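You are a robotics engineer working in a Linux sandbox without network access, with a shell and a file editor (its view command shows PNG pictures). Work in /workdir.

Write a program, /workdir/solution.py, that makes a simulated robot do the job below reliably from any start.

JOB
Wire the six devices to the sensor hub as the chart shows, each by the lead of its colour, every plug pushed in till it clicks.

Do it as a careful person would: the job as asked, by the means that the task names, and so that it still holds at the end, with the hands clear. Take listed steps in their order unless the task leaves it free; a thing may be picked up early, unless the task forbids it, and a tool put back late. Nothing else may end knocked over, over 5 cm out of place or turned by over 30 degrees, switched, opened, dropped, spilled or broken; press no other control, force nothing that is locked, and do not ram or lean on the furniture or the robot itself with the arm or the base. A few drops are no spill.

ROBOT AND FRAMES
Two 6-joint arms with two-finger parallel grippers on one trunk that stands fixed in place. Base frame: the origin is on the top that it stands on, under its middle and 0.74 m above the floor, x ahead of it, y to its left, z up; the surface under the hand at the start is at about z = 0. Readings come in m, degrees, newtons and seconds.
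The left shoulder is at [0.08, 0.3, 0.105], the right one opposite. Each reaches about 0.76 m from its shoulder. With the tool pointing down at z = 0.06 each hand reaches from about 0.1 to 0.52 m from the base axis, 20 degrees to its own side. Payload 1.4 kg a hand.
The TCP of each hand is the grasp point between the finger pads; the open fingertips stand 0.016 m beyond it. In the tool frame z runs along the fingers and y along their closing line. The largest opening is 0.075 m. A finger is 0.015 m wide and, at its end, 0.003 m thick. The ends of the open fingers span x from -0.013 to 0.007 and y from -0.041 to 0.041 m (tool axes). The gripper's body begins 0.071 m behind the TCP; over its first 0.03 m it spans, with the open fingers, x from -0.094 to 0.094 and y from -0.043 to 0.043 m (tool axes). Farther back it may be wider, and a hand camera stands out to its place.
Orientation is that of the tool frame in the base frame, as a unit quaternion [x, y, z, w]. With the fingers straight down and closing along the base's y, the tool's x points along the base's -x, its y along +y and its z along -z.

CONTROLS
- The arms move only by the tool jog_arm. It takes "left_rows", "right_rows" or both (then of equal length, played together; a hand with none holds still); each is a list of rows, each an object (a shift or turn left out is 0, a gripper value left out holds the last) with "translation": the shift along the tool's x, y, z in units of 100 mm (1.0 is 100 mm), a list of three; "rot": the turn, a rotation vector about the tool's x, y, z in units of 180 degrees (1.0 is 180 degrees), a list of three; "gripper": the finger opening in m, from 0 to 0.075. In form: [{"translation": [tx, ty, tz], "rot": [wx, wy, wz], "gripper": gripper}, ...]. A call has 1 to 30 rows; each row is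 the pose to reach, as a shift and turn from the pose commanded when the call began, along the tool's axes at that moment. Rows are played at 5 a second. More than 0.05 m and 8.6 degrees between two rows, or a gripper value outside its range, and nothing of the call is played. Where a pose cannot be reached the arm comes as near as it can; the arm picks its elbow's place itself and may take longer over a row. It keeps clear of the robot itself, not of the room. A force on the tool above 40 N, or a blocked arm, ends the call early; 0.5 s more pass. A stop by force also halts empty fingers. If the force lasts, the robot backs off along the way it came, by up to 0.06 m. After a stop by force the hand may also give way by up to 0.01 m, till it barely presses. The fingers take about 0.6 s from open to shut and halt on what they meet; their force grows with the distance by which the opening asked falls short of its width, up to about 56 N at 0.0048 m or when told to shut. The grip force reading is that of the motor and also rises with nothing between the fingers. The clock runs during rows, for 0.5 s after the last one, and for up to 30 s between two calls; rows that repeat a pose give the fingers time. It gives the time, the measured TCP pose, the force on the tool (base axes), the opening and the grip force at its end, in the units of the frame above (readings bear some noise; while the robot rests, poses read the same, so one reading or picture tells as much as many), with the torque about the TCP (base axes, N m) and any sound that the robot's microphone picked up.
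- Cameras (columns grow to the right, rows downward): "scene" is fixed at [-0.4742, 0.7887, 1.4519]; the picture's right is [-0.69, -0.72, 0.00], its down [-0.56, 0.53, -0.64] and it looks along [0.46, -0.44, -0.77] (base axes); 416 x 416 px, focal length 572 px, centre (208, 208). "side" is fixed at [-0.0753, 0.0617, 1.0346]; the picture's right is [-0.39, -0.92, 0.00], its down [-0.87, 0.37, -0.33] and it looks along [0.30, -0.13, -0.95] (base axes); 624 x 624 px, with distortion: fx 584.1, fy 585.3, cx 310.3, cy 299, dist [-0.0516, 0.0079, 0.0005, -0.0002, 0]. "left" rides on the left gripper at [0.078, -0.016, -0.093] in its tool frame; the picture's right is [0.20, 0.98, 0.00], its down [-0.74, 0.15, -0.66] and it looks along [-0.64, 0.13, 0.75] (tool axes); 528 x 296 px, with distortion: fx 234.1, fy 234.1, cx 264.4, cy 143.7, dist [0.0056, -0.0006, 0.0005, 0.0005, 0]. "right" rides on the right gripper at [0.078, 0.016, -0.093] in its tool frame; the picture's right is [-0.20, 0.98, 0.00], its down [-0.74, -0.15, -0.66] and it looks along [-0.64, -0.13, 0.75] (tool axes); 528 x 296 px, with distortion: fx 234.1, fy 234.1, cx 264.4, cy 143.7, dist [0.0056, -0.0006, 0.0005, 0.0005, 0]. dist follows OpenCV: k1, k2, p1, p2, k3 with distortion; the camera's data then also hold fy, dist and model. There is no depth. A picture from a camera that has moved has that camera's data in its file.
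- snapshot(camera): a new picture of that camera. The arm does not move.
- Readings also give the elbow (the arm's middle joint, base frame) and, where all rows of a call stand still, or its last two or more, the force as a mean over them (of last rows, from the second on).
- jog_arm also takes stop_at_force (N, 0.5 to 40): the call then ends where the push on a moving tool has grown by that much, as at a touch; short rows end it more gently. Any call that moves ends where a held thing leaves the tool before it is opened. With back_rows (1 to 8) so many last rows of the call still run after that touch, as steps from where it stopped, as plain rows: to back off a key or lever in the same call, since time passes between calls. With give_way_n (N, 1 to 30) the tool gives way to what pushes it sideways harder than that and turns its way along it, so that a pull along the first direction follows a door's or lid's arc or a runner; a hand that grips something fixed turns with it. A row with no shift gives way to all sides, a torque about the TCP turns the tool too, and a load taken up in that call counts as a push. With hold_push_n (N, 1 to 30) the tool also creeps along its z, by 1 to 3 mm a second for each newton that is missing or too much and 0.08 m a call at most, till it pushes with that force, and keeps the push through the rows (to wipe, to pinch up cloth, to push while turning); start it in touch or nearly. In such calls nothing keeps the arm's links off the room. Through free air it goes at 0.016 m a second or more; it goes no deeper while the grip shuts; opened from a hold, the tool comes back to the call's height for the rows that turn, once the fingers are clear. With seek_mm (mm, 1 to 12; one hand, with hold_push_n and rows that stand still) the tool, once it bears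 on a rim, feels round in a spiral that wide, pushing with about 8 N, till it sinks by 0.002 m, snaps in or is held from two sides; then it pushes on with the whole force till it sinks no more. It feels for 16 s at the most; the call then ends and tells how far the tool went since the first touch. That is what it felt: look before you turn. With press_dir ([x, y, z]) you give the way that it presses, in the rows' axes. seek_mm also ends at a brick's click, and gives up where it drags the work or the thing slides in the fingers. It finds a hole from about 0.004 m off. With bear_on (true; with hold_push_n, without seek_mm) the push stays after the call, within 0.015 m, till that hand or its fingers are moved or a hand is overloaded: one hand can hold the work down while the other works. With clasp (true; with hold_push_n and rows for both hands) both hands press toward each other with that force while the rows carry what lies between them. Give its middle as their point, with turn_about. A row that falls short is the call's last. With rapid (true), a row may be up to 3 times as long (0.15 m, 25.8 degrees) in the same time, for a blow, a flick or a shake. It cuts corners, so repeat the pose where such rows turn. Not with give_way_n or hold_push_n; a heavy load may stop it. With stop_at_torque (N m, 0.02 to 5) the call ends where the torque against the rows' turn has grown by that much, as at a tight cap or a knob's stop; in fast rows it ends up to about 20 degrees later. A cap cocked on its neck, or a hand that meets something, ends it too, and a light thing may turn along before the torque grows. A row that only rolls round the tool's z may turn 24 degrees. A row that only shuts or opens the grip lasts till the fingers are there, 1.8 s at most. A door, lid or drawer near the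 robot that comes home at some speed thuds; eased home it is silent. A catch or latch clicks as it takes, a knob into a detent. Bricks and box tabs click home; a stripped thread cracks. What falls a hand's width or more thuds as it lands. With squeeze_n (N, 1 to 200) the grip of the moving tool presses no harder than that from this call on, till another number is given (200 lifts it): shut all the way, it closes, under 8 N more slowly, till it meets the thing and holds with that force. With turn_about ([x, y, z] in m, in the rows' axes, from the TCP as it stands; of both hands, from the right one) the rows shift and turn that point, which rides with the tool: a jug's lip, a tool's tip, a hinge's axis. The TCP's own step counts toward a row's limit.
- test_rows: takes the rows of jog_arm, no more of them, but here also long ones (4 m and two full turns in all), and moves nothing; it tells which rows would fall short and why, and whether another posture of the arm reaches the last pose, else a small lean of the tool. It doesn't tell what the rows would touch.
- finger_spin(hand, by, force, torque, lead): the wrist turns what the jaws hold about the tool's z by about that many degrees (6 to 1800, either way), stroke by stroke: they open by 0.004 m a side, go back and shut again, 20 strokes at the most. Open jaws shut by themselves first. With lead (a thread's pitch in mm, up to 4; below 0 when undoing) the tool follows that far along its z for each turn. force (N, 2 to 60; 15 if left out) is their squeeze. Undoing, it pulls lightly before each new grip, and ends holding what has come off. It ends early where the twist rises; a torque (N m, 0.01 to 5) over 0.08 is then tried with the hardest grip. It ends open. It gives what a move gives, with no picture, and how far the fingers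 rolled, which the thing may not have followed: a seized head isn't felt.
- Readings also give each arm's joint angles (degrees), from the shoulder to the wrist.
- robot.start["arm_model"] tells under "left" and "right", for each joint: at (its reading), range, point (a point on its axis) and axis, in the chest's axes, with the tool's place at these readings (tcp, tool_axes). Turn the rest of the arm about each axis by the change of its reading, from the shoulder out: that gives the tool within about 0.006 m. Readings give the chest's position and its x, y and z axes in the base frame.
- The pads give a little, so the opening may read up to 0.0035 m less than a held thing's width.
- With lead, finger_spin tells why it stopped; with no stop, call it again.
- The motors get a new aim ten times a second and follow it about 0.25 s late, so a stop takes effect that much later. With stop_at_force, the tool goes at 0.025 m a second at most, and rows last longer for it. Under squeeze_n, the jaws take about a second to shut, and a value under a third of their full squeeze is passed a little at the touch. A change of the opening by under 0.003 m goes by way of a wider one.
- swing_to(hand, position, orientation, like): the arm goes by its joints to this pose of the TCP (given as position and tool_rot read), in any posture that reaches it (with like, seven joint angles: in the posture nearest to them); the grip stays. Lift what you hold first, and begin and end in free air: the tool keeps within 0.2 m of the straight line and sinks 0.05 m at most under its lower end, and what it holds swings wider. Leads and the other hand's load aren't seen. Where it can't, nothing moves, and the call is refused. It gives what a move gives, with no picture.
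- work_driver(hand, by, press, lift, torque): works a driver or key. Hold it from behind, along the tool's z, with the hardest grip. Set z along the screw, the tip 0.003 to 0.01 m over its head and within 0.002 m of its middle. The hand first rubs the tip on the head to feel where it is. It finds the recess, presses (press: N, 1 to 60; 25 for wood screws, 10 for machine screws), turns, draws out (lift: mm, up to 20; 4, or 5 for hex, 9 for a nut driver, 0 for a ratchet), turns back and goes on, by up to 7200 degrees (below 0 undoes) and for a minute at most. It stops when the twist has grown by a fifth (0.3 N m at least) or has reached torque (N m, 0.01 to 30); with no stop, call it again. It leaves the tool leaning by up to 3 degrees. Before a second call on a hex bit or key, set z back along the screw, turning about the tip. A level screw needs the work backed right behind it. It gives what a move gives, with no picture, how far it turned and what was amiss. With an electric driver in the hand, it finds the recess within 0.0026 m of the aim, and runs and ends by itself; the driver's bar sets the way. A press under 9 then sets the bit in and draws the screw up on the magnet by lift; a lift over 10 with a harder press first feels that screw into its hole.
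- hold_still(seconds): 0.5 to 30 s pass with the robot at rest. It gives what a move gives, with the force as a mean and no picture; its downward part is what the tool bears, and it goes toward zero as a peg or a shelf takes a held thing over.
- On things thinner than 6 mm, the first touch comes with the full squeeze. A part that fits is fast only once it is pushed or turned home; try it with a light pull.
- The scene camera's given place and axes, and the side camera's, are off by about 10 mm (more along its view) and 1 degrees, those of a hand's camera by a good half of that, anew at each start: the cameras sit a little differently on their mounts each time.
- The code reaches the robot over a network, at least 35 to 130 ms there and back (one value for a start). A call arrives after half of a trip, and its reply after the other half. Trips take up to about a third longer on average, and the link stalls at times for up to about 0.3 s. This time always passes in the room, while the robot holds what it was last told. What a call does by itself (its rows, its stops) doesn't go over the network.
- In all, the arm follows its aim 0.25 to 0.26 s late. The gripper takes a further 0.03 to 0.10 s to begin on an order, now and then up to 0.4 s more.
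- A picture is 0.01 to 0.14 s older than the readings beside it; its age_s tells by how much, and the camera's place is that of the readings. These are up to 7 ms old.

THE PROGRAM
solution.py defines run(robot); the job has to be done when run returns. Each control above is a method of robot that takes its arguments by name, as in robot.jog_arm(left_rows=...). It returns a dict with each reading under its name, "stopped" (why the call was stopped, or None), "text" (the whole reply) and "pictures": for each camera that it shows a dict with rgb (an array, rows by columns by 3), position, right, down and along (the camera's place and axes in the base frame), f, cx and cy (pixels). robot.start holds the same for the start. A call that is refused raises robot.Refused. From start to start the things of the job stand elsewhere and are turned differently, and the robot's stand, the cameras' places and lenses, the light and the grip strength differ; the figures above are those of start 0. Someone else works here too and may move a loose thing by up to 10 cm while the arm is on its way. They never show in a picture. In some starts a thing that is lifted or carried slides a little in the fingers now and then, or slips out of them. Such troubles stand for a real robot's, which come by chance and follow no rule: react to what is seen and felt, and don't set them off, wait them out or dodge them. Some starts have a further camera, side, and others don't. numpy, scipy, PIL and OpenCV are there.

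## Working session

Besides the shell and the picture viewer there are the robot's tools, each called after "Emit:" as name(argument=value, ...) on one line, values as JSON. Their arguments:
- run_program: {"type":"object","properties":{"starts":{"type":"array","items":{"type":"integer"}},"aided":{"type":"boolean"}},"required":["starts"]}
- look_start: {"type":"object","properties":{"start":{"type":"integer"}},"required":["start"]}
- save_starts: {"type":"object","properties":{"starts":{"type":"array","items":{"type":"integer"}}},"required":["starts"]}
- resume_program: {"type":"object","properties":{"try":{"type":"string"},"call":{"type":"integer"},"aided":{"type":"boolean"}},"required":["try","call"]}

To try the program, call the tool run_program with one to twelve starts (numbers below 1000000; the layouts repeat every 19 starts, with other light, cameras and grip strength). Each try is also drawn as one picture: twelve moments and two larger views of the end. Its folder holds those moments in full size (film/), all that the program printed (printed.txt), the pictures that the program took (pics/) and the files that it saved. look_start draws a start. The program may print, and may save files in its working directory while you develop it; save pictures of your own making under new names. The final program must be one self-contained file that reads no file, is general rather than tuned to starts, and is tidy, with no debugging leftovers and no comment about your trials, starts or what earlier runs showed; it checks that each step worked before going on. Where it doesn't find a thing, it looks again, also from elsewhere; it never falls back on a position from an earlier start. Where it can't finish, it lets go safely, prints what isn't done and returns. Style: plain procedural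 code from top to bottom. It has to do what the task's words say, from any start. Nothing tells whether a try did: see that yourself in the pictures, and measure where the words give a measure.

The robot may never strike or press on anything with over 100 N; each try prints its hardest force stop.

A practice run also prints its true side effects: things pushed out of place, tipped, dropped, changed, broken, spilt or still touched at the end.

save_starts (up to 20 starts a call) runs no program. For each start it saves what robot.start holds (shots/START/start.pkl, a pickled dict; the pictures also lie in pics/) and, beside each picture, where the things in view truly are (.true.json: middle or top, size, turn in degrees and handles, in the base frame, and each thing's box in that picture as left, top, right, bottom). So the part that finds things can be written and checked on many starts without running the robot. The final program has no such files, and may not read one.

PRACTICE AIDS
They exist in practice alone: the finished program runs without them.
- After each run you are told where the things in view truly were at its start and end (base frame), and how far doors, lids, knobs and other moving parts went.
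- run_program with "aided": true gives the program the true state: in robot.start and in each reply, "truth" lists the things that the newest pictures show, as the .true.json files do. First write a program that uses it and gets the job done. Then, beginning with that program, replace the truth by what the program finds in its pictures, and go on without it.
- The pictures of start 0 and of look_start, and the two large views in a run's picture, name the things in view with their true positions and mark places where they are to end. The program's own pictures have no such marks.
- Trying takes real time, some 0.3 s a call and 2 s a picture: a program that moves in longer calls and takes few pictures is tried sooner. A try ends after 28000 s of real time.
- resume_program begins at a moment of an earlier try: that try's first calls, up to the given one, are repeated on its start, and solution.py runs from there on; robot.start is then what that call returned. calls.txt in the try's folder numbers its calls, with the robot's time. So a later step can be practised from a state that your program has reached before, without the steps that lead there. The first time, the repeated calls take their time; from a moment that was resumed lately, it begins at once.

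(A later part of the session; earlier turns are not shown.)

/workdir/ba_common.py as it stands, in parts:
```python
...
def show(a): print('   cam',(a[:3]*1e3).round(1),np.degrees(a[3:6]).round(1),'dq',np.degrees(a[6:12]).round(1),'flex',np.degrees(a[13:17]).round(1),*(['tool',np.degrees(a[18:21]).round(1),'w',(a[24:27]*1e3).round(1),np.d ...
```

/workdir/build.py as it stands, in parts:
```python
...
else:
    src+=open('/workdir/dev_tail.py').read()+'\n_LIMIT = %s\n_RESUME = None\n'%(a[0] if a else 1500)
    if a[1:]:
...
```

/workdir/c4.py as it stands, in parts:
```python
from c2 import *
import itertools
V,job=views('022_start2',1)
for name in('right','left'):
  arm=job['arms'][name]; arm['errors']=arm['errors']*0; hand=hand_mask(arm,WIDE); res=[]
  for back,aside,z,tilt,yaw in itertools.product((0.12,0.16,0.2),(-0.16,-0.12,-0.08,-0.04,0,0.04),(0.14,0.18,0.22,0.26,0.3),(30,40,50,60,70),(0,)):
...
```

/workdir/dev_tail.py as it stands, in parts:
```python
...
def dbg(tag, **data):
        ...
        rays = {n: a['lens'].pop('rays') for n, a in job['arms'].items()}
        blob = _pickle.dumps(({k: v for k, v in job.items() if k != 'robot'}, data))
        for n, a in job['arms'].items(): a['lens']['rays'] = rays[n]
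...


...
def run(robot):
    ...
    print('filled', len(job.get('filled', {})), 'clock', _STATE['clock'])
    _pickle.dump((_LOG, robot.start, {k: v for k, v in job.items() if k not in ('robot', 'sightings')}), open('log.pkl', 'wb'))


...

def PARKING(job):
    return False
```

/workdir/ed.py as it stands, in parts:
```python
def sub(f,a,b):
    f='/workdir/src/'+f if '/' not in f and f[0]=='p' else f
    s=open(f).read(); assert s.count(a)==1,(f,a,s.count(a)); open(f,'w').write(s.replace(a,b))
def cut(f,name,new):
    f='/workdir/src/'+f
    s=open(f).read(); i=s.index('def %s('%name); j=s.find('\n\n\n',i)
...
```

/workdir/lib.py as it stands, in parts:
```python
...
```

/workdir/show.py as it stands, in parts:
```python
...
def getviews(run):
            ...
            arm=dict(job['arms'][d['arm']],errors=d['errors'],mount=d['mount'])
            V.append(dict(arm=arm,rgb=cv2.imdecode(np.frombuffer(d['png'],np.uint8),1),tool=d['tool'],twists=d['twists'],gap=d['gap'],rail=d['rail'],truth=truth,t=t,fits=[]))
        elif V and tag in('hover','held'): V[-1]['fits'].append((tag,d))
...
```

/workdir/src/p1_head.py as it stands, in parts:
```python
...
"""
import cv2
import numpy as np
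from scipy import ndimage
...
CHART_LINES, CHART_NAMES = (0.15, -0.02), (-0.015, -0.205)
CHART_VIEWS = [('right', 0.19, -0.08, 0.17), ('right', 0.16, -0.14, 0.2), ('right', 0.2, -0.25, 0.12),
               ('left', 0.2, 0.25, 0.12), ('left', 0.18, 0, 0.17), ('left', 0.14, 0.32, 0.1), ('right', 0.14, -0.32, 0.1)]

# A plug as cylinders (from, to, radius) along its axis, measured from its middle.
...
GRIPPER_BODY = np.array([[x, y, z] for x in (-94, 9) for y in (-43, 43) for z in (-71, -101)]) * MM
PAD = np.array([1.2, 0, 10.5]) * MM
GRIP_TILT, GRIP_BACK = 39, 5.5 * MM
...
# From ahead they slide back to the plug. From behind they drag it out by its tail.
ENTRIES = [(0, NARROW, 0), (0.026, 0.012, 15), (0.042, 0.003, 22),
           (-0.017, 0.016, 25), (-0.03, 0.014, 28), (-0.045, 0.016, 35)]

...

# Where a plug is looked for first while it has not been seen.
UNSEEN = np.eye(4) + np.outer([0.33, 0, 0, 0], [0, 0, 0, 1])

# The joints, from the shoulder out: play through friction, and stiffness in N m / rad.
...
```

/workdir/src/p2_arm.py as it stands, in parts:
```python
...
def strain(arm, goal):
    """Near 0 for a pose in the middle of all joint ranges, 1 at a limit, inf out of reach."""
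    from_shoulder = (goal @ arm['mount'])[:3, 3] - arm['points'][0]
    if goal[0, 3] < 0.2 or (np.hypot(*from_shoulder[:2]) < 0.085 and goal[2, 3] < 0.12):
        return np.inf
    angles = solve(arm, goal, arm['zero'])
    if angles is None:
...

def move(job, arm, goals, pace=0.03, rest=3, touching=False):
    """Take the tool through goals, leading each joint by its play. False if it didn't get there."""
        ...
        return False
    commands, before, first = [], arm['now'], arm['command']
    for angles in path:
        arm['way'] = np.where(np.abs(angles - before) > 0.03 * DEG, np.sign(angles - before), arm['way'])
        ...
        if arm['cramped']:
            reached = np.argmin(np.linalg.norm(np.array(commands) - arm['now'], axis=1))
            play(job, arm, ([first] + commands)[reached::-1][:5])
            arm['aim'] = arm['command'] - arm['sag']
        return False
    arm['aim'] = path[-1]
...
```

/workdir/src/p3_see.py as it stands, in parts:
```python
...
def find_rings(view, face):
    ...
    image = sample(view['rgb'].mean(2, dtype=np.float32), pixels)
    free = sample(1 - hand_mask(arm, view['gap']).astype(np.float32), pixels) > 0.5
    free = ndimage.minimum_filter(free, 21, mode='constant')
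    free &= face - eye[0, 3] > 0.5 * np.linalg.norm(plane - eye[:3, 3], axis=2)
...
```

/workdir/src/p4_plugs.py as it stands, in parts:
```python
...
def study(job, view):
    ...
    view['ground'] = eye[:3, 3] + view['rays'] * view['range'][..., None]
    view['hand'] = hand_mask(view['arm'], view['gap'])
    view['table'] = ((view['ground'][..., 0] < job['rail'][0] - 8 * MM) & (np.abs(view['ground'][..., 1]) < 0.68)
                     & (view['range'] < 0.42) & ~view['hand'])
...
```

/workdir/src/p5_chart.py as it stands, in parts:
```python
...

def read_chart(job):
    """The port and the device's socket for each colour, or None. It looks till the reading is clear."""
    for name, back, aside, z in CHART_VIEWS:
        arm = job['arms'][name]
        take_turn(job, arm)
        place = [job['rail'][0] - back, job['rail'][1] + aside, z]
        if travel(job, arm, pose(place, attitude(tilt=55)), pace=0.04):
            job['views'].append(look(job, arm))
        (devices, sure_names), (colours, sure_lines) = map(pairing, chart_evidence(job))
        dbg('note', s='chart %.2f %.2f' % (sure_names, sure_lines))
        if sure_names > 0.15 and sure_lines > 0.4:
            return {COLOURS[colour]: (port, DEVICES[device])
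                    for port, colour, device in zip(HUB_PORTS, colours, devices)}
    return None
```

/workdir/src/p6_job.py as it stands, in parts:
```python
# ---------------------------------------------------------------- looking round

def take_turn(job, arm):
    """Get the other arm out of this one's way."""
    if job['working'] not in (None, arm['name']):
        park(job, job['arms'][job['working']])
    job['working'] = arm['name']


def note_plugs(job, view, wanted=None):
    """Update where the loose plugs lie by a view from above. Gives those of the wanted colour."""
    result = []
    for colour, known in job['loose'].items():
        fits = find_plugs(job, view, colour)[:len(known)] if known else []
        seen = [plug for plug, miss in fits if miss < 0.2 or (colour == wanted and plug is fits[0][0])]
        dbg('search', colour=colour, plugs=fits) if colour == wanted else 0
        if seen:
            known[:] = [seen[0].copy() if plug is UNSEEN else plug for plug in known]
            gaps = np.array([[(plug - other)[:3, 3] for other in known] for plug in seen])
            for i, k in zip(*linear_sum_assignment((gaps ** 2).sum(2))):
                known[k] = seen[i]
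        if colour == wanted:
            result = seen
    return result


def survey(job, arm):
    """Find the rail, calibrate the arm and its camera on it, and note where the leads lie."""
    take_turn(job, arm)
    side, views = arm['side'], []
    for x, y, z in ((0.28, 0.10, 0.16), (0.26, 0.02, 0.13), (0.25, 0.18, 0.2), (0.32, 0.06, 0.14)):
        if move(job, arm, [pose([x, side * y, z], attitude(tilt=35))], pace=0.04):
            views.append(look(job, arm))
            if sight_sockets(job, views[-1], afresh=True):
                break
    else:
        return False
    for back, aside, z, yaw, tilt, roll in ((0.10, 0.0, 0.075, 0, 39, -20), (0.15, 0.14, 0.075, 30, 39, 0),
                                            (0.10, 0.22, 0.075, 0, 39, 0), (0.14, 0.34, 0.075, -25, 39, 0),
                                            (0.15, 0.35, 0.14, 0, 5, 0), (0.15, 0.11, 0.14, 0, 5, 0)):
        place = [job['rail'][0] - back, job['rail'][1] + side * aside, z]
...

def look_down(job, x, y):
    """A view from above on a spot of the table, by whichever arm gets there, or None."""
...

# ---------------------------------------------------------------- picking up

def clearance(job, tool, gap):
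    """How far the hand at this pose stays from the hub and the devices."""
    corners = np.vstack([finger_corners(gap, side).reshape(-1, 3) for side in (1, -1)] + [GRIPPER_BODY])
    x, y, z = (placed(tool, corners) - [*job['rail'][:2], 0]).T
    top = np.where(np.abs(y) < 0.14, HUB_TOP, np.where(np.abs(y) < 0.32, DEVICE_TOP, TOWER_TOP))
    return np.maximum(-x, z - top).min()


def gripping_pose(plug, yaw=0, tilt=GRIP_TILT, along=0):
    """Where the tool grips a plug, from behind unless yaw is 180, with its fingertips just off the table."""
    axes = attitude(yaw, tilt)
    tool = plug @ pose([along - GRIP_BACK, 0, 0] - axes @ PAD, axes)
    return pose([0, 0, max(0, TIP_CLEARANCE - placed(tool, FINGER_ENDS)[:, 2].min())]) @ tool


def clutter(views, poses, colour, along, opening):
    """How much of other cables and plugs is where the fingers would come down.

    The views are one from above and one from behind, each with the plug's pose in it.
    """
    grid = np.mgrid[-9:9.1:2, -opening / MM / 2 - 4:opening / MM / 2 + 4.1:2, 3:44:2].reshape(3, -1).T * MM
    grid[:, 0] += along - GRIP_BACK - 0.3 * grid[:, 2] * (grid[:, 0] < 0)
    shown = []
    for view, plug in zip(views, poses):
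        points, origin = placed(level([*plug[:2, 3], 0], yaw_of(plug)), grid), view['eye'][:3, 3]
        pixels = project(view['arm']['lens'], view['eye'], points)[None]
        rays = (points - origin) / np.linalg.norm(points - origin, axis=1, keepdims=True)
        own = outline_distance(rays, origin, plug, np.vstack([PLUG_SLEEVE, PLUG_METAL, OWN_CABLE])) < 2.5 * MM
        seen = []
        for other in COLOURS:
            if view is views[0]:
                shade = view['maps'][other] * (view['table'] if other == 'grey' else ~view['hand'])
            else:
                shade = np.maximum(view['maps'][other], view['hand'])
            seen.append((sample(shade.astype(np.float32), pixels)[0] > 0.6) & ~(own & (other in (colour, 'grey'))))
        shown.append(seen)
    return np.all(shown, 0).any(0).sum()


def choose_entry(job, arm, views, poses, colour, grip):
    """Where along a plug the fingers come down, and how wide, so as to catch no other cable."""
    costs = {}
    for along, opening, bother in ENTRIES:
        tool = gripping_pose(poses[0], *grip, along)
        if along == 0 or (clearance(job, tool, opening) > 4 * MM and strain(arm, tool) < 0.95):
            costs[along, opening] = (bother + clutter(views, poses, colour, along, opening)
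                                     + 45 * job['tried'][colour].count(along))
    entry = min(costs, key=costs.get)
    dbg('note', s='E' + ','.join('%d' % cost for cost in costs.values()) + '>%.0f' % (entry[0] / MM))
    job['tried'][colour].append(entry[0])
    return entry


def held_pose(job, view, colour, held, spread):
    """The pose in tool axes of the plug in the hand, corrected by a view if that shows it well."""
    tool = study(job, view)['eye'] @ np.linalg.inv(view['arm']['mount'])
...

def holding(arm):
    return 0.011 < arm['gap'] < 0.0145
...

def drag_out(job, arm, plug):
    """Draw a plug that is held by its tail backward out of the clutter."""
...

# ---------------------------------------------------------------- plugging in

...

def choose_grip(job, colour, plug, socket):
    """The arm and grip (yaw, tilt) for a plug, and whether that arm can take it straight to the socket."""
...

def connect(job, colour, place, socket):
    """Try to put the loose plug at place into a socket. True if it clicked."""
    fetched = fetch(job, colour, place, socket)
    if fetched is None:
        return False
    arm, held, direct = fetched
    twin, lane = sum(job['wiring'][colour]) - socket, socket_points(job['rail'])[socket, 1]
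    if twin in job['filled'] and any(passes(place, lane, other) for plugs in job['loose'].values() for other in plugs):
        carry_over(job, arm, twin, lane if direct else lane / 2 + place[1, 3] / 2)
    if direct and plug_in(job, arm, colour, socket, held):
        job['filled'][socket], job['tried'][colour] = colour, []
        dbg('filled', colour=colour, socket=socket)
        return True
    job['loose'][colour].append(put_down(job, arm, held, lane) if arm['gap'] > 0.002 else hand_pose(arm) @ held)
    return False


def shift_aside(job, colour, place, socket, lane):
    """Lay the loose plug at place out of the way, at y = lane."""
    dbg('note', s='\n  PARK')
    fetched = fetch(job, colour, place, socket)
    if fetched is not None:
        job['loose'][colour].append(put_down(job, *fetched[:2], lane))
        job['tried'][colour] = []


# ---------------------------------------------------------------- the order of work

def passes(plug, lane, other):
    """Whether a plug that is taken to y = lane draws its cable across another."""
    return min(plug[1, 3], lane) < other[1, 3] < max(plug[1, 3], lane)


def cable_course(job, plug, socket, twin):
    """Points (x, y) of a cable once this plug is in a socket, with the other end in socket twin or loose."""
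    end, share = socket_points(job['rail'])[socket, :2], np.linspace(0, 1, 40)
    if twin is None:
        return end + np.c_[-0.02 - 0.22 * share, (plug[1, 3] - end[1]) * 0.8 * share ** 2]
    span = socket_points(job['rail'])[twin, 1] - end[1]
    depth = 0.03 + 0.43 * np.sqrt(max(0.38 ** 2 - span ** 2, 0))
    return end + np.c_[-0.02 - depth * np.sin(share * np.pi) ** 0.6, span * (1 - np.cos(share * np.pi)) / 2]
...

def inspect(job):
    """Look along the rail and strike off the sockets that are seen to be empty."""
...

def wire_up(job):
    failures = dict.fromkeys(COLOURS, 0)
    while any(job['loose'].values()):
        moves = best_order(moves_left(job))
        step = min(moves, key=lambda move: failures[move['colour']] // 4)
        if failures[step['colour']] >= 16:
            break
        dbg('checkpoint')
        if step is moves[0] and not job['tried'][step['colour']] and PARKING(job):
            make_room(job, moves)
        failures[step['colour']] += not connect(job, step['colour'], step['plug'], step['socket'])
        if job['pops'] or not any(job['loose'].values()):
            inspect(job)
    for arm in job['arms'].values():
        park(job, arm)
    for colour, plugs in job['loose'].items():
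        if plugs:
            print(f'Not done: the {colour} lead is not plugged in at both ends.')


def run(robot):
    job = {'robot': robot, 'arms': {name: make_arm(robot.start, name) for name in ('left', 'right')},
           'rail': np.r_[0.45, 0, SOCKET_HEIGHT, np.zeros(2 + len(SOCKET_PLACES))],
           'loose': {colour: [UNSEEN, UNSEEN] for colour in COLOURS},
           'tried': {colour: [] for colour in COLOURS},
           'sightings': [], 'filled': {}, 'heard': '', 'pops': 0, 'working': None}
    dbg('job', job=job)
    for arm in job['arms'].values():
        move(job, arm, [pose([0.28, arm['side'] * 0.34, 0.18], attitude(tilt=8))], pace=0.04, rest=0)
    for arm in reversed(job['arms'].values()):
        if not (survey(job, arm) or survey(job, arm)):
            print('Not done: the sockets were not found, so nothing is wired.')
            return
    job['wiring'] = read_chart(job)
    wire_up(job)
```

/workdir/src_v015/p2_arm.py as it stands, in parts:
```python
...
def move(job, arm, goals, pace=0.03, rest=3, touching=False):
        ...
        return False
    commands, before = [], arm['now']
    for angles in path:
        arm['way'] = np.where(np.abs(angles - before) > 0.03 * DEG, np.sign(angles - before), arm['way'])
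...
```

View /workdir/v/t.png

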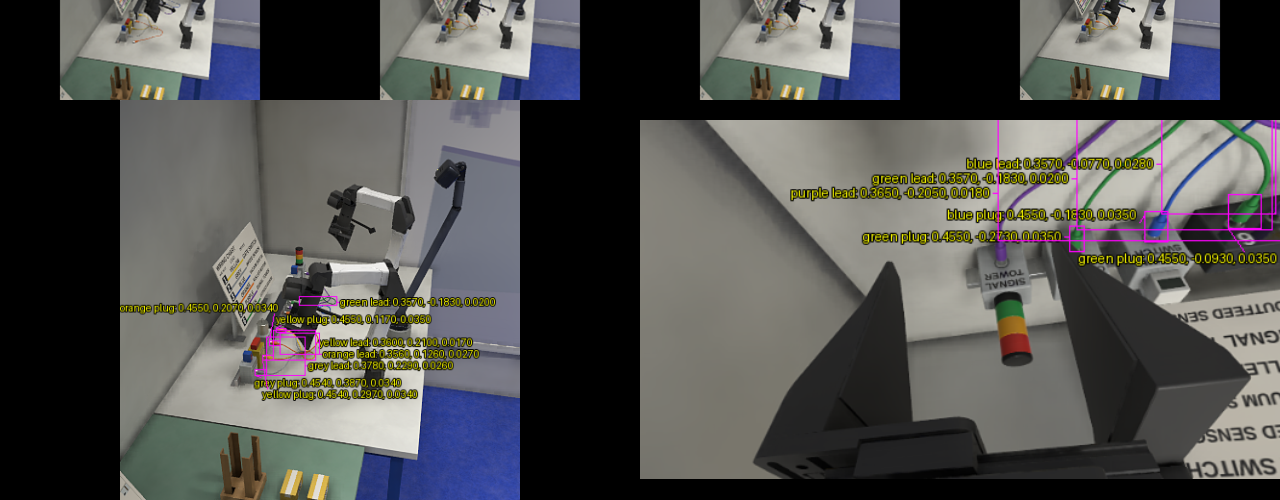

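```bash
cd /workdir && cp -r src src_v022 && python3 - <<'E'
from ed import *
# ---- head
sub(H,"import cv2\n","import itertools\n\nimport cv2\n")
sub(H,"""CHART_VIEWS = [('right', 0.19, -0.08, 0.17), ('right', 0.16, -0.14, 0.2), ('right', 0.2, -0.25, 0.12),
               ('left', 0.2, 0.25, 0.12), ('left', 0.18, 0, 0.17), ('left', 0.14, 0.32, 0.1), ('right', 0.14, -0.32, 0.1)]
""","""
# Viewpoints for either arm: back from the rail, out from its middle, height, yaw, tilt and roll.
SURVEY_VIEWS = [(0.17, 0.05, 0.16, 0, 55, 0), (0.10, 0.0, 0.075, 0, 39, -20), (0.15, 0.14, 0.075, 30, 39, 0),
                (0.10, 0.22, 0.075, 0, 39, 0), (0.12, 0.34, 0.075, -25, 39, 0),
                (0.15, 0.35, 0.14, 0, 5, 0), (0.15, 0.11, 0.14, 0, 5, 0)]
CHART_VIEWS = [(0.13, 0.11, 0.2, 0, 55, 0), (0.10, 0.29, 0.09, 0, 45, 0), (0.12, 0.02, 0.18, 0, 50, 0),
               (0.10, 0.38, 0.09, 0, 45, 0), (0.10, 0.19, 0.09, 0, 45, 0)]
""")
sub(H,"PAD = np.array","CAMERA_BODY = np.array([[100, y, z] for y in (-38, 38) for z in (-72, -114)]) * MM\nPAD = np.array")
sub(H,"""ENTRIES = [(0, NARROW, 0), (0.026, 0.012, 15), (0.042, 0.003, 22),
           (-0.017, 0.016, 25), (-0.03, 0.014, 28), (-0.045, 0.016, 35)]""",
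"""ENTRIES = [(0, NARROW, 0), (-0.017, 0.016, 18), (-0.03, 0.014, 20), (-0.045, 0.016, 28), (-0.065, 0.025, 50),
           (0.026, 0.012, 35), (0.042, 0.003, 42)]
# Grips as (yaw, tilt), the first being the one that can plug in.
GRIPS = [(0, GRIP_TILT), (0, 20), (0, 5), (180, 5), (180, 20), (180, GRIP_TILT)]""")
sub(H,"""# Where a plug is looked for first while it has not been seen.
UNSEEN = np.eye(4) + np.outer([0.33, 0, 0, 0], [0, 0, 0, 1])
""","""# How many setbacks a lead is allowed before it is given up.
PATIENCE = 20
""")
# ---- arm
sub(A,"""    from_shoulder = (goal @ arm['mount'])[:3, 3] - arm['points'][0]
    if goal[0, 3] < 0.2 or (np.hypot(*from_shoulder[:2]) < 0.085 and goal[2, 3] < 0.12):
        return np.inf
""","""    ahead, aside, up = (goal @ arm['mount'])[:3, 3] - arm['points'][1]
    if goal[0, 3] < 0.2 or (np.hypot(ahead, aside) < 0.088 and up < 0.06) or (ahead < 0.055 and up < -0.035):
        return np.inf
""")
sub(A,"""def move(job, arm, goals""",'''def get_clear(job, arm):
    """Back away from the robot's body or a joint's end, toward the middle of the arm's reach."""
    now = hand_pose(arm)
    twist = twist_between(now, pose([0.35, arm['side'] * 0.28, max(now[2, 3], 0.05)], attitude(tilt=25)))
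    twist /= max(1, np.linalg.norm(twist[:3]) / 0.035, np.linalg.norm(twist[3:]) / (10 * DEG))
    path = trace(arm, [nudged(now, twist)], 0.015)
    if path is not None and play(job, arm, [angles + arm['sag'] for angles in path]):
        arm['aim'] = path[-1]


def move(job, arm, goals''')
sub(A,"    commands, before, first = [], arm['now'], arm['command']\n","    commands, before = [], arm['now']\n")
sub(A,"""            reached = np.argmin(np.linalg.norm(np.array(commands) - arm['now'], axis=1))
            play(job, arm, ([first] + commands)[reached::-1][:5])
            arm['aim'] = arm['command'] - arm['sag']
""","            get_clear(job, arm)\n")
# ---- see
sub(S,"""    free = sample(1 - hand_mask(arm, view['gap']).astype(np.float32), pixels) > 0.5
""","""    free = sample(1 - view['hand'].astype(np.float32), pixels) > 0.5
""")
sub(P,"    view['hand'] = hand_mask(view['arm'], view['gap'])\n","")
# ---- chart
cut(C,'read_chart','''
def read_chart(job):
    """The port and the device's socket for each colour, or None. It looks on till the reading is clear."""
    further = [(arm, viewpoint) for viewpoint in CHART_VIEWS for arm in job['arms'].values()]
    while True:
        (devices, sure_names), (colours, sure_lines) = map(pairing, chart_evidence(job))
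        dbg('note', s='chart %.2f %.2f' % (sure_names, sure_lines))
        if sure_lines > 0.4 and sure_names > (0.15 if further else 0.04):
            return {COLOURS[colour]: (port, DEVICES[device])
                    for port, colour, device in zip(HUB_PORTS, colours, devices)}
        if not further:
            return None
        look_from(job, *further.pop(0))
''')
E
python3 - <<'E'
s=open('/workdir/src/p6_job.py').read()
def between(a,b): return s[s.index(a):s.index(b)]
plugging=between('# ---------------------------------------------------------------- plugging in','def choose_grip(')
new='''# ---------------------------------------------------------------- looking round

def take_turn(job, arm):
    """Get the other arm out of this one's way."""
    if job['working'] not in (None, arm['name']):
        park(job, job['arms'][job['working']])
    job['working'] = arm['name']


def look_from(job, arm, viewpoint):
    """Add the view from a viewpoint to the views of the rail and the chart, if the arm gets there."""
    back, aside, z, yaw, tilt, roll = viewpoint
    side = arm['side']
    goal = pose([job['rail'][0] - back, job['rail'][1] + side * aside, z], attitude(side * yaw, tilt, side * roll))
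    take_turn(job, arm)
    if strain(arm, goal) < 1 and travel(job, arm, goal, pace=0.04):
        job['views'].append(look(job, arm))
        sight_sockets(job, job['views'][-1])


def bend_of(plug):
    """Roughly where the lead that lies behind a loose plug turns round."""
    return placed(plug, [-0.2, 0, 0])


def note_plugs(job, view, wanted=None):
    """Update where the loose plugs lie by a view from above. Gives those of the wanted colour."""
    result = []
    for colour, known in job['loose'].items():
        fits = find_plugs(job, view, colour)[:len(known)] if known else []
        seen = [plug for plug, miss in fits if miss < 0.2 or (colour == wanted and plug is fits[0][0])]
        dbg('search', colour=colour, plugs=fits) if colour == wanted else 0
        if seen and colour not in job['bends']:
            job['bends'][colour] = np.mean([bend_of(plug) for plug in seen], 0)
            known[:] = [seen[0].copy() for _ in known]
        if seen:
            gaps = np.array([[(plug - other)[:3, 3] for other in known] for plug in seen])
            for i, k in zip(*linear_sum_assignment((gaps ** 2).sum(2))):
                known[k] = seen[i]
        if colour == wanted:
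            result = seen
    return result


def survey(job, arm):
    """Find the rail, calibrate the arm and its camera on it, and note where the leads lie."""
    take_turn(job, arm)
    for x, y, z in ((0.28, 0.10, 0.16), (0.26, 0.02, 0.13), (0.25, 0.18, 0.2), (0.32, 0.06, 0.14)):
        if move(job, arm, [pose([x, arm['side'] * y, z], attitude(tilt=35))], pace=0.04):
            view = look(job, arm)
            if sight_sockets(job, view, afresh=True):
                job['views'].append(view)
                break
    else:
        return False
    for viewpoint in SURVEY_VIEWS:
        look_from(job, arm, viewpoint)
    views = [view for view in job['views'] if view['arm'] is arm]
    if not find_fingertips(arm, views):
        return False
    calibrate(job)
    for view in views:
        view['hand'] = hand_mask(arm, view['gap'])
    for view in views[-2:]:
        note_plugs(job, study(job, view))
    return True


'''+between('def look_down(','# ---------------------------------------------------------------- picking up')+'''# ---------------------------------------------------------------- picking up

def clearance(job, tool, gap):
    """How far the hand at this pose stays from the hub and the devices."""
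    fingers = [finger_corners(gap, side).reshape(-1, 3) for side in (1, -1)]
    x, y, z = (placed(tool, np.vstack([*fingers, GRIPPER_BODY, CAMERA_BODY])) - [*job['rail'][:2], 0]).T
    top = np.where(np.abs(y) < 0.14, HUB_TOP, np.where(np.abs(y) < 0.32, DEVICE_TOP, TOWER_TOP))
    return np.maximum(-x, z - top).min()


def has_room(job, arm, tool, limit=0.95):
    """Whether the arm can come down to a pose, clear of the rail, its own body and its joints' ends."""
    return (clearance(job, tool, NARROW) > 3 * MM
            and all(strain(arm, pose([0, 0, up]) @ tool) < limit for up in (0, LOW)))


'''+between('def gripping_pose(','def clutter(')+'''def clutter(views, poses, colour, along, opening):
    """How much of other cables and plugs is where the fingers would come down.

    The views are one from above and one from behind, each with the plug's pose in it.
    """
    half = opening / MM / 2 + 4
    grid = np.mgrid[-9:9.1:2, -half:half + 0.1:2, 3:44:2].reshape(3, -1).T * MM
    grid[:, 0] += along - GRIP_BACK - 0.3 * grid[:, 2] * (grid[:, 0] < 0)
    shown = []
    for view, plug in zip(views, poses):
        points, origin = placed(level([*plug[:2, 3], 0], yaw_of(plug)), grid), view['eye'][:3, 3]
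        pixels = project(view['arm']['lens'], view['eye'], points)[None]
        rays = (points - origin) / np.linalg.norm(points - origin, axis=1, keepdims=True)
        own = {'grey': outline_distance(rays, origin, plug, PLUG_METAL) < 2.5 * MM}
        own[colour] = outline_distance(rays, origin, plug, np.vstack([PLUG_SLEEVE, PLUG_METAL, OWN_CABLE])) < 2.5 * MM
        seen = []
        for other in COLOURS:
            if view is views[0]:
                shade = view['maps'][other] * (view['table'] if other == 'grey' else ~view['hand'])
            else:
                shade = np.maximum(view['maps'][other], view['hand'])
            seen.append(sample(shade.astype(np.float32), pixels)[0] * (1 - own.get(other, 0)) > 0.6)
        shown.append(seen)
    return np.all(shown, 0).any(0).sum()


def choose_grip(job, colour, plug, socket):
    """How to take a plug: (arm, grip, where along it there is room, whether it can go straight to the socket)."""
    for along in sorted({min(entry[0], 0) for entry in ENTRIES}, reverse=True):
        options = []
        for arm, grip in itertools.product(job['arms'].values(), GRIPS):
            tool = gripping_pose(plug, *grip, along)
            if has_room(job, arm, tool):
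                onward = best_roll(job, arm, socket, np.linalg.inv(tool) @ plug)[1] if grip == GRIPS[0] else 2
                cost = (strain(arm, tool) + min(onward, 2) + grip[0] / 180 + 0.2 * (arm['side'] * (socket - 5.5) > 0)
                        + job['tried'][colour].count((arm['name'], grip)))
                options.append((cost, arm, grip, along, onward < 1.1))
        if options:
            return min(options, key=lambda option: option[0])[1:]
    return None


def choose_entry(job, arm, views, poses, colour, grip, foremost):
    """Where along a plug the fingers come down, and how wide, so as to catch no other cable."""
    costs = {}
    for along, opening, bother in ENTRIES:
        if along == foremost or (min(along, 0) <= foremost and has_room(job, arm, gripping_pose(poses[0], *grip, along))):
            costs[along, opening] = (bother + clutter(views, poses, colour, along, opening)
                                     + 45 * job['tried'][colour].count(along))
    entry = min(costs, key=costs.get)
    dbg('note', s='E' + ','.join('%d' % cost for cost in costs.values()) + '>%.0f' % (entry[0] / MM))
    job['tried'][colour].append(entry[0])
    return entry


def held_pose(job, view, colour, held, spread):
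    """The pose in tool axes of the plug in the hand, corrected by a view if that shows it well."""
    tool = study(job, view)['eye'] @ np.linalg.inv(view['arm']['mount'])
    plug, miss = fit_plug([view], colour, tool @ held, spread)
    dbg('held', colour=colour, plug=plug, miss=miss, held=np.linalg.inv(tool) @ plug, guess=held, carried=spread is CARRIED_SPREAD)
    return np.linalg.inv(tool) @ plug if miss < 0.12 and colour != 'grey' else held


def is_snagged(view, colour, held):
    """Whether another cable runs between the fingers, so that no line across the plug's back is all its own colour."""
    aside, up = np.meshgrid(np.arange(-4.5, 4.6, 0.5) * MM, np.arange(-2, 8.1, 0.5) * MM)
    points = placed(held, np.dstack([np.full_like(up, PLUG_SLEEVE[-1, 0]), aside, up]))
    own = ~view['vivid'] if colour == 'grey' else view['maps'][colour] > 0.3
    lines = sample(own.astype(np.float32), project(view['arm']['lens'], view['arm']['mount'], points)) > 0.5
    return np.sort(lines.mean(1))[-3:].mean() < 0.83


'''+between('def holding(','def drag_out(')+'''def draw_back(job, arm, plug):
    """Draw a plug that is held by its tail backward from under what lies on it, as far as there is room."""
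    tool, back = pose([0, 0, 4 * MM]) @ hand_pose(arm), -turned([0, 0, yaw_of(plug)])[:, 0]
    goals = [pose(back * length) @ tool for length in (0.04, 0.025, 0.012)]
    dbg('note', s='drag')
    move(job, arm, [tool] + [goal for goal in goals if has_room(job, arm, goal)][:1], pace=0.008, rest=0, touching=True)


def pick_up(job, arm, colour, plug, grip, foremost, overview):
    """Grip a lying plug and lift it: (its pose in tool axes, whether it is held by its body), or None."""
    take_turn(job, arm)
    arm['opening'] = NARROW
    if not travel(job, arm, pose([0, 0, HOVER]) @ gripping_pose(plug, *grip, foremost)):
        job['tried'][colour].append((arm['name'], grip))
        return None
    view, result = study(job, look(job, arm)), None
    near, miss = fit_plug([view], colour, level([*plug[:2, 3], PLUG_RADIUS], yaw_of(plug)), HOVER_SPREAD)
    dbg('hover', colour=colour, plug=near, miss=miss, guess=plug)
    if 0.5 < miss < np.inf or (miss < 0.2 and np.linalg.norm((near - plug)[:3, 3]) > 0.018):
        job['tried'][colour].append('moved')
        if job['tried'][colour].count('moved') < 3:
            return None
    along, opening = choose_entry(job, arm, (overview, view), (plug, near if miss < 0.3 else plug), colour, grip, foremost)
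    plug = refined(plug, near) if miss < 0.12 else plug
    close_on(job, arm, plug, grip, along, opening)
    held = np.linalg.inv(gripping_pose(plug, *grip, min(along, 0))) @ plug
    if holding(arm) and along >= 0:
        held[[0, 2], 3] = (np.linalg.inv(hand_pose(arm)) @ plug)[[0, 2], 3]
        view = look(job, arm)
        result = held_pose(job, view, colour, held, GRIPPED_SPREAD), True
        if grip[0] == 0 and is_snagged(view, colour, result[0]) and job['tried'][colour].count('snagged') < 4:
            dbg('note', s='SNAGGED')
            job['tried'][colour].append('snagged')
            result = None
    elif 0.001 < arm['gap'] < 0.0145 and arm['opening'] == 0 and along < 0:
        draw_back(job, arm, plug)
        result = held, False
    dbg('grip', gap=arm['gap'], ok=result is not None, held=result and result[0], arm=arm['name'], colour=colour)
    if result is None:
        set_fingers(job, arm, NARROW)
    move(job, arm, [pose([0, 0, HOVER]) @ hand_pose(arm)], pace=0.015, rest=0)
    return result


# ---------------------------------------------------------------- laying down

def choose_spot(job, arm, colour, held, socket):
    """A free spot near the plug in the hand, where an arm can take it up again for its socket."""
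    def cost(spot):
        taut = max(np.linalg.norm(spot[:3, 3] - anchor) - 0.22, 0) if anchor is not None else 0
        return (sum(covers(course, spot) for course in courses) + 4 * np.linalg.norm((spot - now)[:2, 3])
                + 20 * taut + 0.6 * abs(yaw_of(spot)))

    def is_handy(spot):
        turns = [spot @ level([0, 0, 0], yaw * DEG) for yaw in (-20, 0, 20)]
        return any(all(has_room(job, taker, gripping_pose(turn), 0.9) for turn in turns) for taker in takers)

    now, twin = hand_pose(arm) @ held, sum(job['wiring'][colour]) - socket
    anchor = socket_points(job['rail'])[twin] if twin in job['filled'] else None
    courses = [cable_course(job, other, moves_of(job, other)) for other in COLOURS if other != colour]
    courses += [plug[None, :2, 3] for plug in job['loose'][colour] + job['laid'][colour]]
    usual = np.linalg.inv(gripping_pose(pose([0, 0, PLUG_RADIUS]))) @ pose([0, 0, PLUG_RADIUS])
    takers = [taker for taker in job['arms'].values() if best_roll(job, taker, socket, usual)[1] < 1.1]
    spots = [level([job['rail'][0] - back, now[1, 3] + aside, PLUG_RADIUS + 2 * MM], yaw_of(now) * turn)
             for back in (0.07, 0.1, 0.13, 0.16) for aside in np.arange(-0.3, 0.301, 0.02) for turn in (0, 0.3, 0.6, 1)]
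    fallback = None
    for spot in sorted(spots, key=cost)[:250]:
        if has_room(job, arm, spot @ np.linalg.inv(held), 0.88):
            if is_handy(spot):
                return spot
            fallback = spot if fallback is None else fallback
    return level([*now[:2, 3], PLUG_RADIUS + 2 * MM], yaw_of(now)) if fallback is None else fallback


def put_down(job, arm, colour, held, socket):
    """Lay the plug in the hand on the table, coming forward so that its cable trails behind it. Gives its pose."""
    spot = choose_spot(job, arm, colour, held, socket)
    goal = spot @ np.linalg.inv(held)
    behind = pose(-0.04 * spot[:3, 0]) @ goal
    behind = behind if has_room(job, arm, behind) else goal
    high = pose([0, 0, 0.13 if abs(yaw_of(spot) - yaw_of(hand_pose(arm) @ held)) > 25 * DEG else HOVER]) @ behind
    if travel(job, arm, high if strain(arm, high) < 0.95 else pose([0, 0, HOVER]) @ behind, rest=0):
        move(job, arm, [pose([0, 0, 0.025]) @ behind, pose([0, 0, 5 * MM]) @ goal, goal], pace=0.012, rest=1, touching=True)
    dbg('note', s='down(%.0f,%.0f,%.0f)' % (spot[0, 3] / MM, spot[1, 3] / MM, yaw_of(spot) / DEG))
    set_fingers(job, arm, NARROW)
    place = hand_pose(arm) @ held
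    move(job, arm, [pose([0, 0, HOVER]) @ hand_pose(arm)], pace=0.02, rest=0)
    job['laid'][colour].append(place)
    job['tried'][colour] = []
    return place


'''+plugging+'''def connect(job, colour, place, socket):
    """Try to put the loose plug that lies nearest to place into a socket. True if it clicked."""
    planned = far_socket(job, colour)
    found = search(job, colour, place[:2, 3])
    if found is None or far_socket(job, colour) not in (None, planned, socket):
        return False
    view, plugs = found
    plug = min(plugs, key=lambda plug: np.linalg.norm((plug - place)[:3, 3]))
    dbg('choice', colour=colour, socket=socket, plug=plug)
    choice = choose_grip(job, colour, plug, socket)
    if choice is None:
        dbg('note', s='NO GRIP')
        return False
    arm, grip, foremost, direct = choice
    dbg('note', s='%s%s' % (arm['name'][0], '' if direct else grip))
    picked = pick_up(job, arm, colour, plug, grip, foremost, view)
    if picked is None:
        return False
    held, firm = picked
    job['loose'][colour] = [other for other in job['loose'][colour] if other is not plug]
    if direct and firm:
        twin, lane = sum(job['wiring'][colour]) - socket, socket_points(job['rail'])[socket, 1]
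        if twin in job['filled'] and any(passes(plug, lane, other) for others in job['loose'].values() for other in others):
            carry_over(job, arm, twin, lane)
        if plug_in(job, arm, colour, socket, held):
            job['filled'][socket], job['tried'][colour], job['laid'][colour] = colour, [], []
            dbg('filled', colour=colour, socket=socket)
            return True
    job['loose'][colour].append(put_down(job, arm, colour, held, socket) if arm['gap'] > 0.001 else hand_pose(arm) @ held)
    return False


# ---------------------------------------------------------------- the order of work

def passes(plug, lane, other):
    """Whether a plug that is taken to y = lane draws its cable across another."""
    return min(plug[1, 3], lane) < other[1, 3] < max(plug[1, 3], lane)


def far_socket(job, colour):
    """The socket to fill first if another lead has dragged this one off, or None.

    The two may be hooked together, and the long way to that socket pulls this one free.
    """
    if len(job['loose'][colour]) == 2 and colour in job['bends']:
        for socket in job['wiring'][colour]:
            point = socket_points(job['rail'])[socket]
            now = max(np.linalg.norm(bend_of(plug) - point) for plug in job['loose'][colour])
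            if now > max(np.linalg.norm(job['bends'][colour] - point) + 0.11, 0.45):
                return socket
    return None


def moves_of(job, colour):
    """A lead's remaining moves as (plug, socket), the shortest first. The other end then creeps outward."""
    plugs, lanes = job['loose'][colour], socket_points(job['rail'])[:, 1]
    sockets = [socket for socket in job['wiring'][colour] if socket not in job['filled']]
    if len(plugs) < 2:
        return list(zip(plugs, sockets))
    far = far_socket(job, colour)
    k, socket = min(itertools.product((0, 1), sockets if far is None else [far]),
                    key=lambda pair: abs(plugs[pair[0]][1, 3] - lanes[pair[1]]))
    outward = np.sign((plugs[1 - k] - plugs[k])[1, 3])
    twin = pose([0.015, 0.03 * outward, 0]) @ plugs[1 - k] @ level([0, 0, 0], 25 * DEG * outward)
    return [(plugs[k], socket), (twin, sum(sockets) - socket)]


def cable_course(job, colour, moves):
    """Points (x, y) along a lead while these moves of it are still to be made."""
    share = np.linspace(0, 1, 40)[:, None]
    seats = [socket_points(job['rail'])[socket, :2] - [0.02, 0]
             for socket in job['wiring'][colour] if socket not in [move[1] for move in moves]]
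    if not moves:
        span = seats[1] - seats[0]
        depth = 0.03 + 0.43 * np.sqrt(max(0.38 ** 2 - span @ span, 0))
        return seats[0] + span * (1 - np.cos(share * np.pi)) / 2 - np.sin(share * np.pi) ** 0.6 * [depth, 0]
    strands = [placed(plug, share * [-0.2, 0, 0])[:, :2] for plug, _ in moves]
    strands += [seat + share * [-0.22, 0] + share ** 2 * [0, 0.8 * (strands[0][-1, 1] - seat[1])] for seat in seats]
    return np.vstack(strands)


def covers(course, plug):
    """Near 1 if a cable's course runs over a plug, near 0 if it stays well away."""
    body = placed(plug, [[-0.02, 0, 0], [0, 0, 0], [0.015, 0, 0]])[:, :2]
    return np.exp(-(np.linalg.norm(course[:, None] - body, axis=2).min() / 0.03) ** 2)


def hindrance(job, colour, move, first, other, rest):
    """How much another lead, with the moves rest still to be made, hinders a move of this one."""
    lanes, (plug, socket) = socket_points(job['rail'])[:, 1], move
    low, high = np.sort(lanes[list(job['wiring'][other])])
    cost = covers(cable_course(job, other, rest), plug) * (0.7 if rest else 1 + (high - low > 0.25))
    swept = 1.5 if first and abs(plug[1, 3] - lanes[socket]) > 0.15 else 0.2
    cost += sum(swept * passes(plug, lanes[socket], loose) + 0.01 * (lanes[goal] > lanes[socket]) for loose, goal in rest)
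    # Leads that end far apart cannot both be plugged in once they are hooked together.
    if abs(lanes[list(job['wiring'][colour])].mean() - (low + high) / 2) > 0.22:
        touching = np.linalg.norm(job['bends'].get(colour, 9) - job['bends'].get(other, 0)) < 0.12
        cost += 2 * (first and touching and len(rest) == 1) + 2 * (not rest and low < plug[1, 3] < high)
    return cost


def best_order(job):
    """All remaining moves as (colour, plug, socket), in the order in which the leads hinder each other least."""
    leads = [(colour, moves_of(job, colour)) for colour in COLOURS]
    costs = {(i, k, j, done): hindrance(job, colour, move, k < len(moves) - 1, other, others[done:])
             for i, (colour, moves) in enumerate(leads) for k, move in enumerate(moves)
             for j, (other, others) in enumerate(leads) if j != i for done in range(len(others) + 1)}
    best = {}
    for state in itertools.product(*(range(len(moves), -1, -1) for _, moves in leads)):
        options = []
        for i, (colour, moves) in enumerate(leads):
            if state[i] < len(moves):
                cost, order = best[(*state[:i], state[i] + 1, *state[i + 1:])]
                cost += sum(costs[i, state[i], j, done] for j, done in enumerate(state) if j != i)
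                options.append((cost, [(colour, *moves[state[i]])] + order))
        best[state] = min(options, key=lambda option: option[0], default=(0, []))
    dbg('plan', cost=best[state][0], order=[move[0][0] + str(move[2]) for move in best[state][1]])
    return best[state][1]


# ---------------------------------------------------------------- the job

'''+between('def inspect(','def wire_up(')+'''def wire_up(job):
    setbacks = dict.fromkeys(COLOURS, 0)
    while any(job['loose'].values()):
        colour, plug, socket = min(best_order(job), key=lambda move: setbacks[move[0]] // 5)
        if setbacks[colour] >= PATIENCE:
            break
        dbg('checkpoint')
        setbacks[colour] += not connect(job, colour, plug, socket)
        if job['pops'] or not any(job['loose'].values()):
            inspect(job)
    for colour, plugs in job['loose'].items():
        if plugs:
            print(f'Not done: the {colour} lead is not plugged in at both ends.')


def run(robot):
    job = {'robot': robot, 'arms': {name: make_arm(robot.start, name) for name in ('left', 'right')},
           'rail': np.r_[0.45, 0, SOCKET_HEIGHT, np.zeros(2 + len(SOCKET_PLACES))],
           'loose': {colour: [pose([0.33, 0, 0]), pose([0.33, 0, 0])] for colour in COLOURS},
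           'tried': {colour: [] for colour in COLOURS}, 'laid': {colour: [] for colour in COLOURS},
           'views': [], 'sightings': [], 'bends': {}, 'filled': {}, 'heard': '', 'pops': 0, 'working': None}
    dbg('job', job=job)
    for arm in job['arms'].values():
        move(job, arm, [pose([0.28, arm['side'] * 0.34, 0.18], attitude(tilt=8))], pace=0.04, rest=0)
    if not all(survey(job, arm) or survey(job, arm) for arm in reversed(job['arms'].values())):
        print('Not done: the sockets were not found, so nothing is wired.')
        return
    job['wiring'] = read_chart(job)
    dbg('note', s='' if job['wiring'] == {'yellow': (3, 1), 'grey': (4, 0), 'blue': (5, 9), 'orange': (6, 2), 'purple': (7, 11), 'green': (8, 10)} else 'CHART WRONG')
    if job['wiring'] is None:
        print('Not done: the chart could not be read, so nothing is wired.')
    else:
        wire_up(job)
    for arm in job['arms'].values():
        park(job, arm)
'''
open('/workdir/src/p6_job.py','w').write(new)
E
cat br.py; python3 - <<'E'
import re
s=open('/workdir/dev_tail.py').read()
s=s[:s.index('\n\ndef PARKING')]+'\n'
s=s.replace("{k: v for k, v in job.items() if k != 'robot'}","{k: v for k, v in job.items() if k not in ('robot', 'views')}").replace("('robot', 'sightings')","('robot', 'sightings', 'views')")
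open('/workdir/dev_tail.py','w').write(s)
s=open('/workdir/show.py').read()
s=s.replace("truth=truth,t=t,fits=[]))","truth=truth,t=t,fits=[],hand=hand_mask(arm,d['gap'])))")
open('/workdir/show.py','w').write(s)
E
```

```text
"""br.py RUN [t0 t1]: one line per attempt"""
from show import *
def near(truth,col,p):
    ts=[t for t in truth or [] if t['name']==col+' plug']
    return min(ts,key=lambda t:np.linalg.norm(t['centre']-p)) if ts else None
def brief(run,t0=0,t1=1e9):
    L,st,job=loadrun(run); col=''; n=-1; out=''; planned=0
    def add(s):
        nonlocal out
        if t0<=t<=t1: out+=s
    for tag,t,c,d,truth in L:
        if tag=='look': n+=1
        col=d.get('colour',col)
        if tag=='search':
            add('\n%.0f v%d %s '%(t,n,col[:4])+'|'.join('%.0f,%.0f y%.0f m%.2f'%(*p[:2,3]*1e3,yaw_of(p)/DEG,m) for p,m in d['plugs']))
        elif tag=='choice': add(' >s%d'%d['socket'])
        elif tag=='hover':
            q=near(truth,col,d['plug'][:3,3]); add(' hov%d m%.2f p%.0f'%(n,d['miss'],np.arcsin(d['plug'][2,0])/DEG)+('/%d'%((q['tilt']-90)*(-1 if abs((q['yaw']+90-yaw_of(d['plug'])/DEG+180)%360-180)>90 else 1)) if q else ''))
        elif tag=='held':
            if not d.get('carried',d['plug'][2,3]>0.03): add(' G%.1f m%.2f'%((np.linalg.inv(d['guess'])@d['held'])[2,3]*1e3,d['miss']))
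            else: add(' A%.1f m%.2f'%((np.linalg.inv(d['guess'])@d['held'])[2,3]*1e3,d['miss']))
        elif tag=='grip' and not d['ok']: add(' NOGRIP %.1f'%(d['gap']*1e3))
        elif tag=='lined': add(' L%d'%n); k=0
        elif tag=='push':
            add(('/' if k else ':%.0f/'%(rd*1e3))+'%.0f'%(d['tip'][0]*1e3)); k=1
        elif tag=='step': rd=d['read']
        elif tag=='pushed' and 'pop' in d['heard']: add(' POP')
        elif tag=='filled': add(' OK')
        elif tag=='no path': add(' nopath%s'%(d['goal'][:3,3]*1e3).round().astype(int).tolist())
        elif tag=='stopped' and not d['why']: add(' GAVE' if d.get('gave_way') else ' REACH')
        elif tag=='reply':
            if d['stopped']: add(' [%.0f %s]'%(t,d['stopped'].split('):')[-1].split('(the read')[0].split(';')[0].replace('the force on the tool passed its limit at','F').replace('the arm was ','').strip()[:35]))
            h=d['extra'].get('heard')
            if h and h!='snap': add(' <%s>'%h)
            for e in d['extra']:
                if 'leant' in e: add(' LEANT')
        elif tag=='note': add(' '+d['s'])
        elif tag=='plan' and not planned: planned=1; add(' plan '+' '.join(d['order']))
    print('==',run,out)
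if __name__=='__main__':
    a=sys.argv[1:]; ts=[float(x) for x in a if '_' not in x]
    for r in a:
        if '_' in r: brief(r+'/' if False else r,*ts)
```

```bash
cd /workdir && cat > g3.py <<'E'
from show import *
W={'yellow': (3, 1), 'grey': (4, 0), 'blue': (5, 9), 'orange': (6, 2), 'purple': (7, 11), 'green': (8, 10)}
for run in ['022_start0','022_start2','022_start3','022_start4','022_start6','022_start13','019_start1','019_start8']:
    ck=[k for k in pickle.load(open('runs/%s/check.pkl'%run,'rb')) if k[0]=='checkpoint'][0]
    job=pickle.loads(ck[3])[0]; job['bends']={c:np.mean([bend_of(p) for p in v],0) for c,v in job['loose'].items()}; job['laid']={c:[] for c in COLOURS}
    t=time.time(); o=best_order(job)
    print(run[4:],'%.2f'%DBG[-1][1]['cost'],' '.join('%s%d'%(c[:2]+c[3],s) for c,p,s in o),'%.2fs'%(time.time()-t))
arm=job['arms']['left']; c='orange'; plug=job['loose'][c].pop(); tool=gripping_pose(plug,0,39,-0.03); held=np.linalg.inv(tool)@plug
arm['now']=solve(arm,pose([0,0,0.05])@tool,arm['zero']); t=time.time(); print(P(plug),P(choose_spot(job,arm,c,held,2)),time.time()-t)
t=time.time(); print(choose_grip(job,c,plug,2)[1:],time.time()-t)
# clutter old/new
import importlib
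old={}; exec(''.join(open(f).read() for f in sorted(glob.glob('/workdir/src_v022/p*.py'))),old)
for run in ['022_start0','022_start2','022_start4','022_start6','019_start8']:
    V,job=getviews(run); out=[]
    for k,v in enumerate(V):
        for tag,d in v['fits']:
            if tag=='hover':
                job['rail']=v['rail']; vs=(study(job,V[k-1]),study(job,v)); ps=(d['guess'],d['plug'] if d['miss']<0.3 else d['guess'])
                a,b=old['clutter'](vs,ps,d['colour'],0,NARROW),clutter(vs,ps,d['colour'],0,NARROW)
                if a!=b: out.append('%d:%d>%d'%(k,a,b))
    print(run,out)
E
python3 g3.py
```

```text
start0 2.35 yel3 gry4 orn2 yel1 pup7 orn6 gry0 ble9 ble5 gre10 pup11 gre8 0.02s
start2 3.07 yel3 gry4 orn2 gry0 yel1 pup7 ble9 ble5 orn6 gre10 gre8 pup11 0.02s
start3 3.07 yel3 gry4 orn2 yel1 pup7 ble9 ble5 gre10 gre8 pup11 orn6 gry0 0.02s
start4 4.47 yel3 gry4 orn2 yel1 ble9 ble5 pup7 gre10 gre8 pup11 orn6 gry0 0.02s
start6 2.85 yel3 gry4 orn2 gry0 yel1 pup7 ble9 ble5 orn6 gre10 gre8 pup11 0.02s
start13 3.66 orn2 yel3 yel1 gry4 pup7 ble9 gre10 gre8 pup11 orn6 gry0 ble5 0.02s
start1 2.36 gry0 yel3 pup7 ble9 gre10 pup11 gry4 orn2 yel1 ble5 orn6 gre8 0.02s
start8 3.74 orn2 yel3 gry4 gry0 yel1 pup7 ble9 ble5 orn6 gre10 pup11 gre8 0.02s
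331,265,7.0 y-26 p1 336,265,9.0 y0 p0 0.10972118377685547
((0, 39), 0, np.True_) 0.05746197700500488
022_start0 ['40:0>1', '57:0>1']
022_start2 ['30:73>77', '32:79>85', '34:82>87', '51:37>48', '56:0>5', '81:0>4', '95:0>1', '108:0>2', '110:0>1']
022_start4 ['55:2>12', '83:0>1']
022_start6 ['46:0>1', '61:35>36', '75:0>1']
019_start8 ['61:0>1', '76:3>4', '78:40>41', '80:33>35']
```

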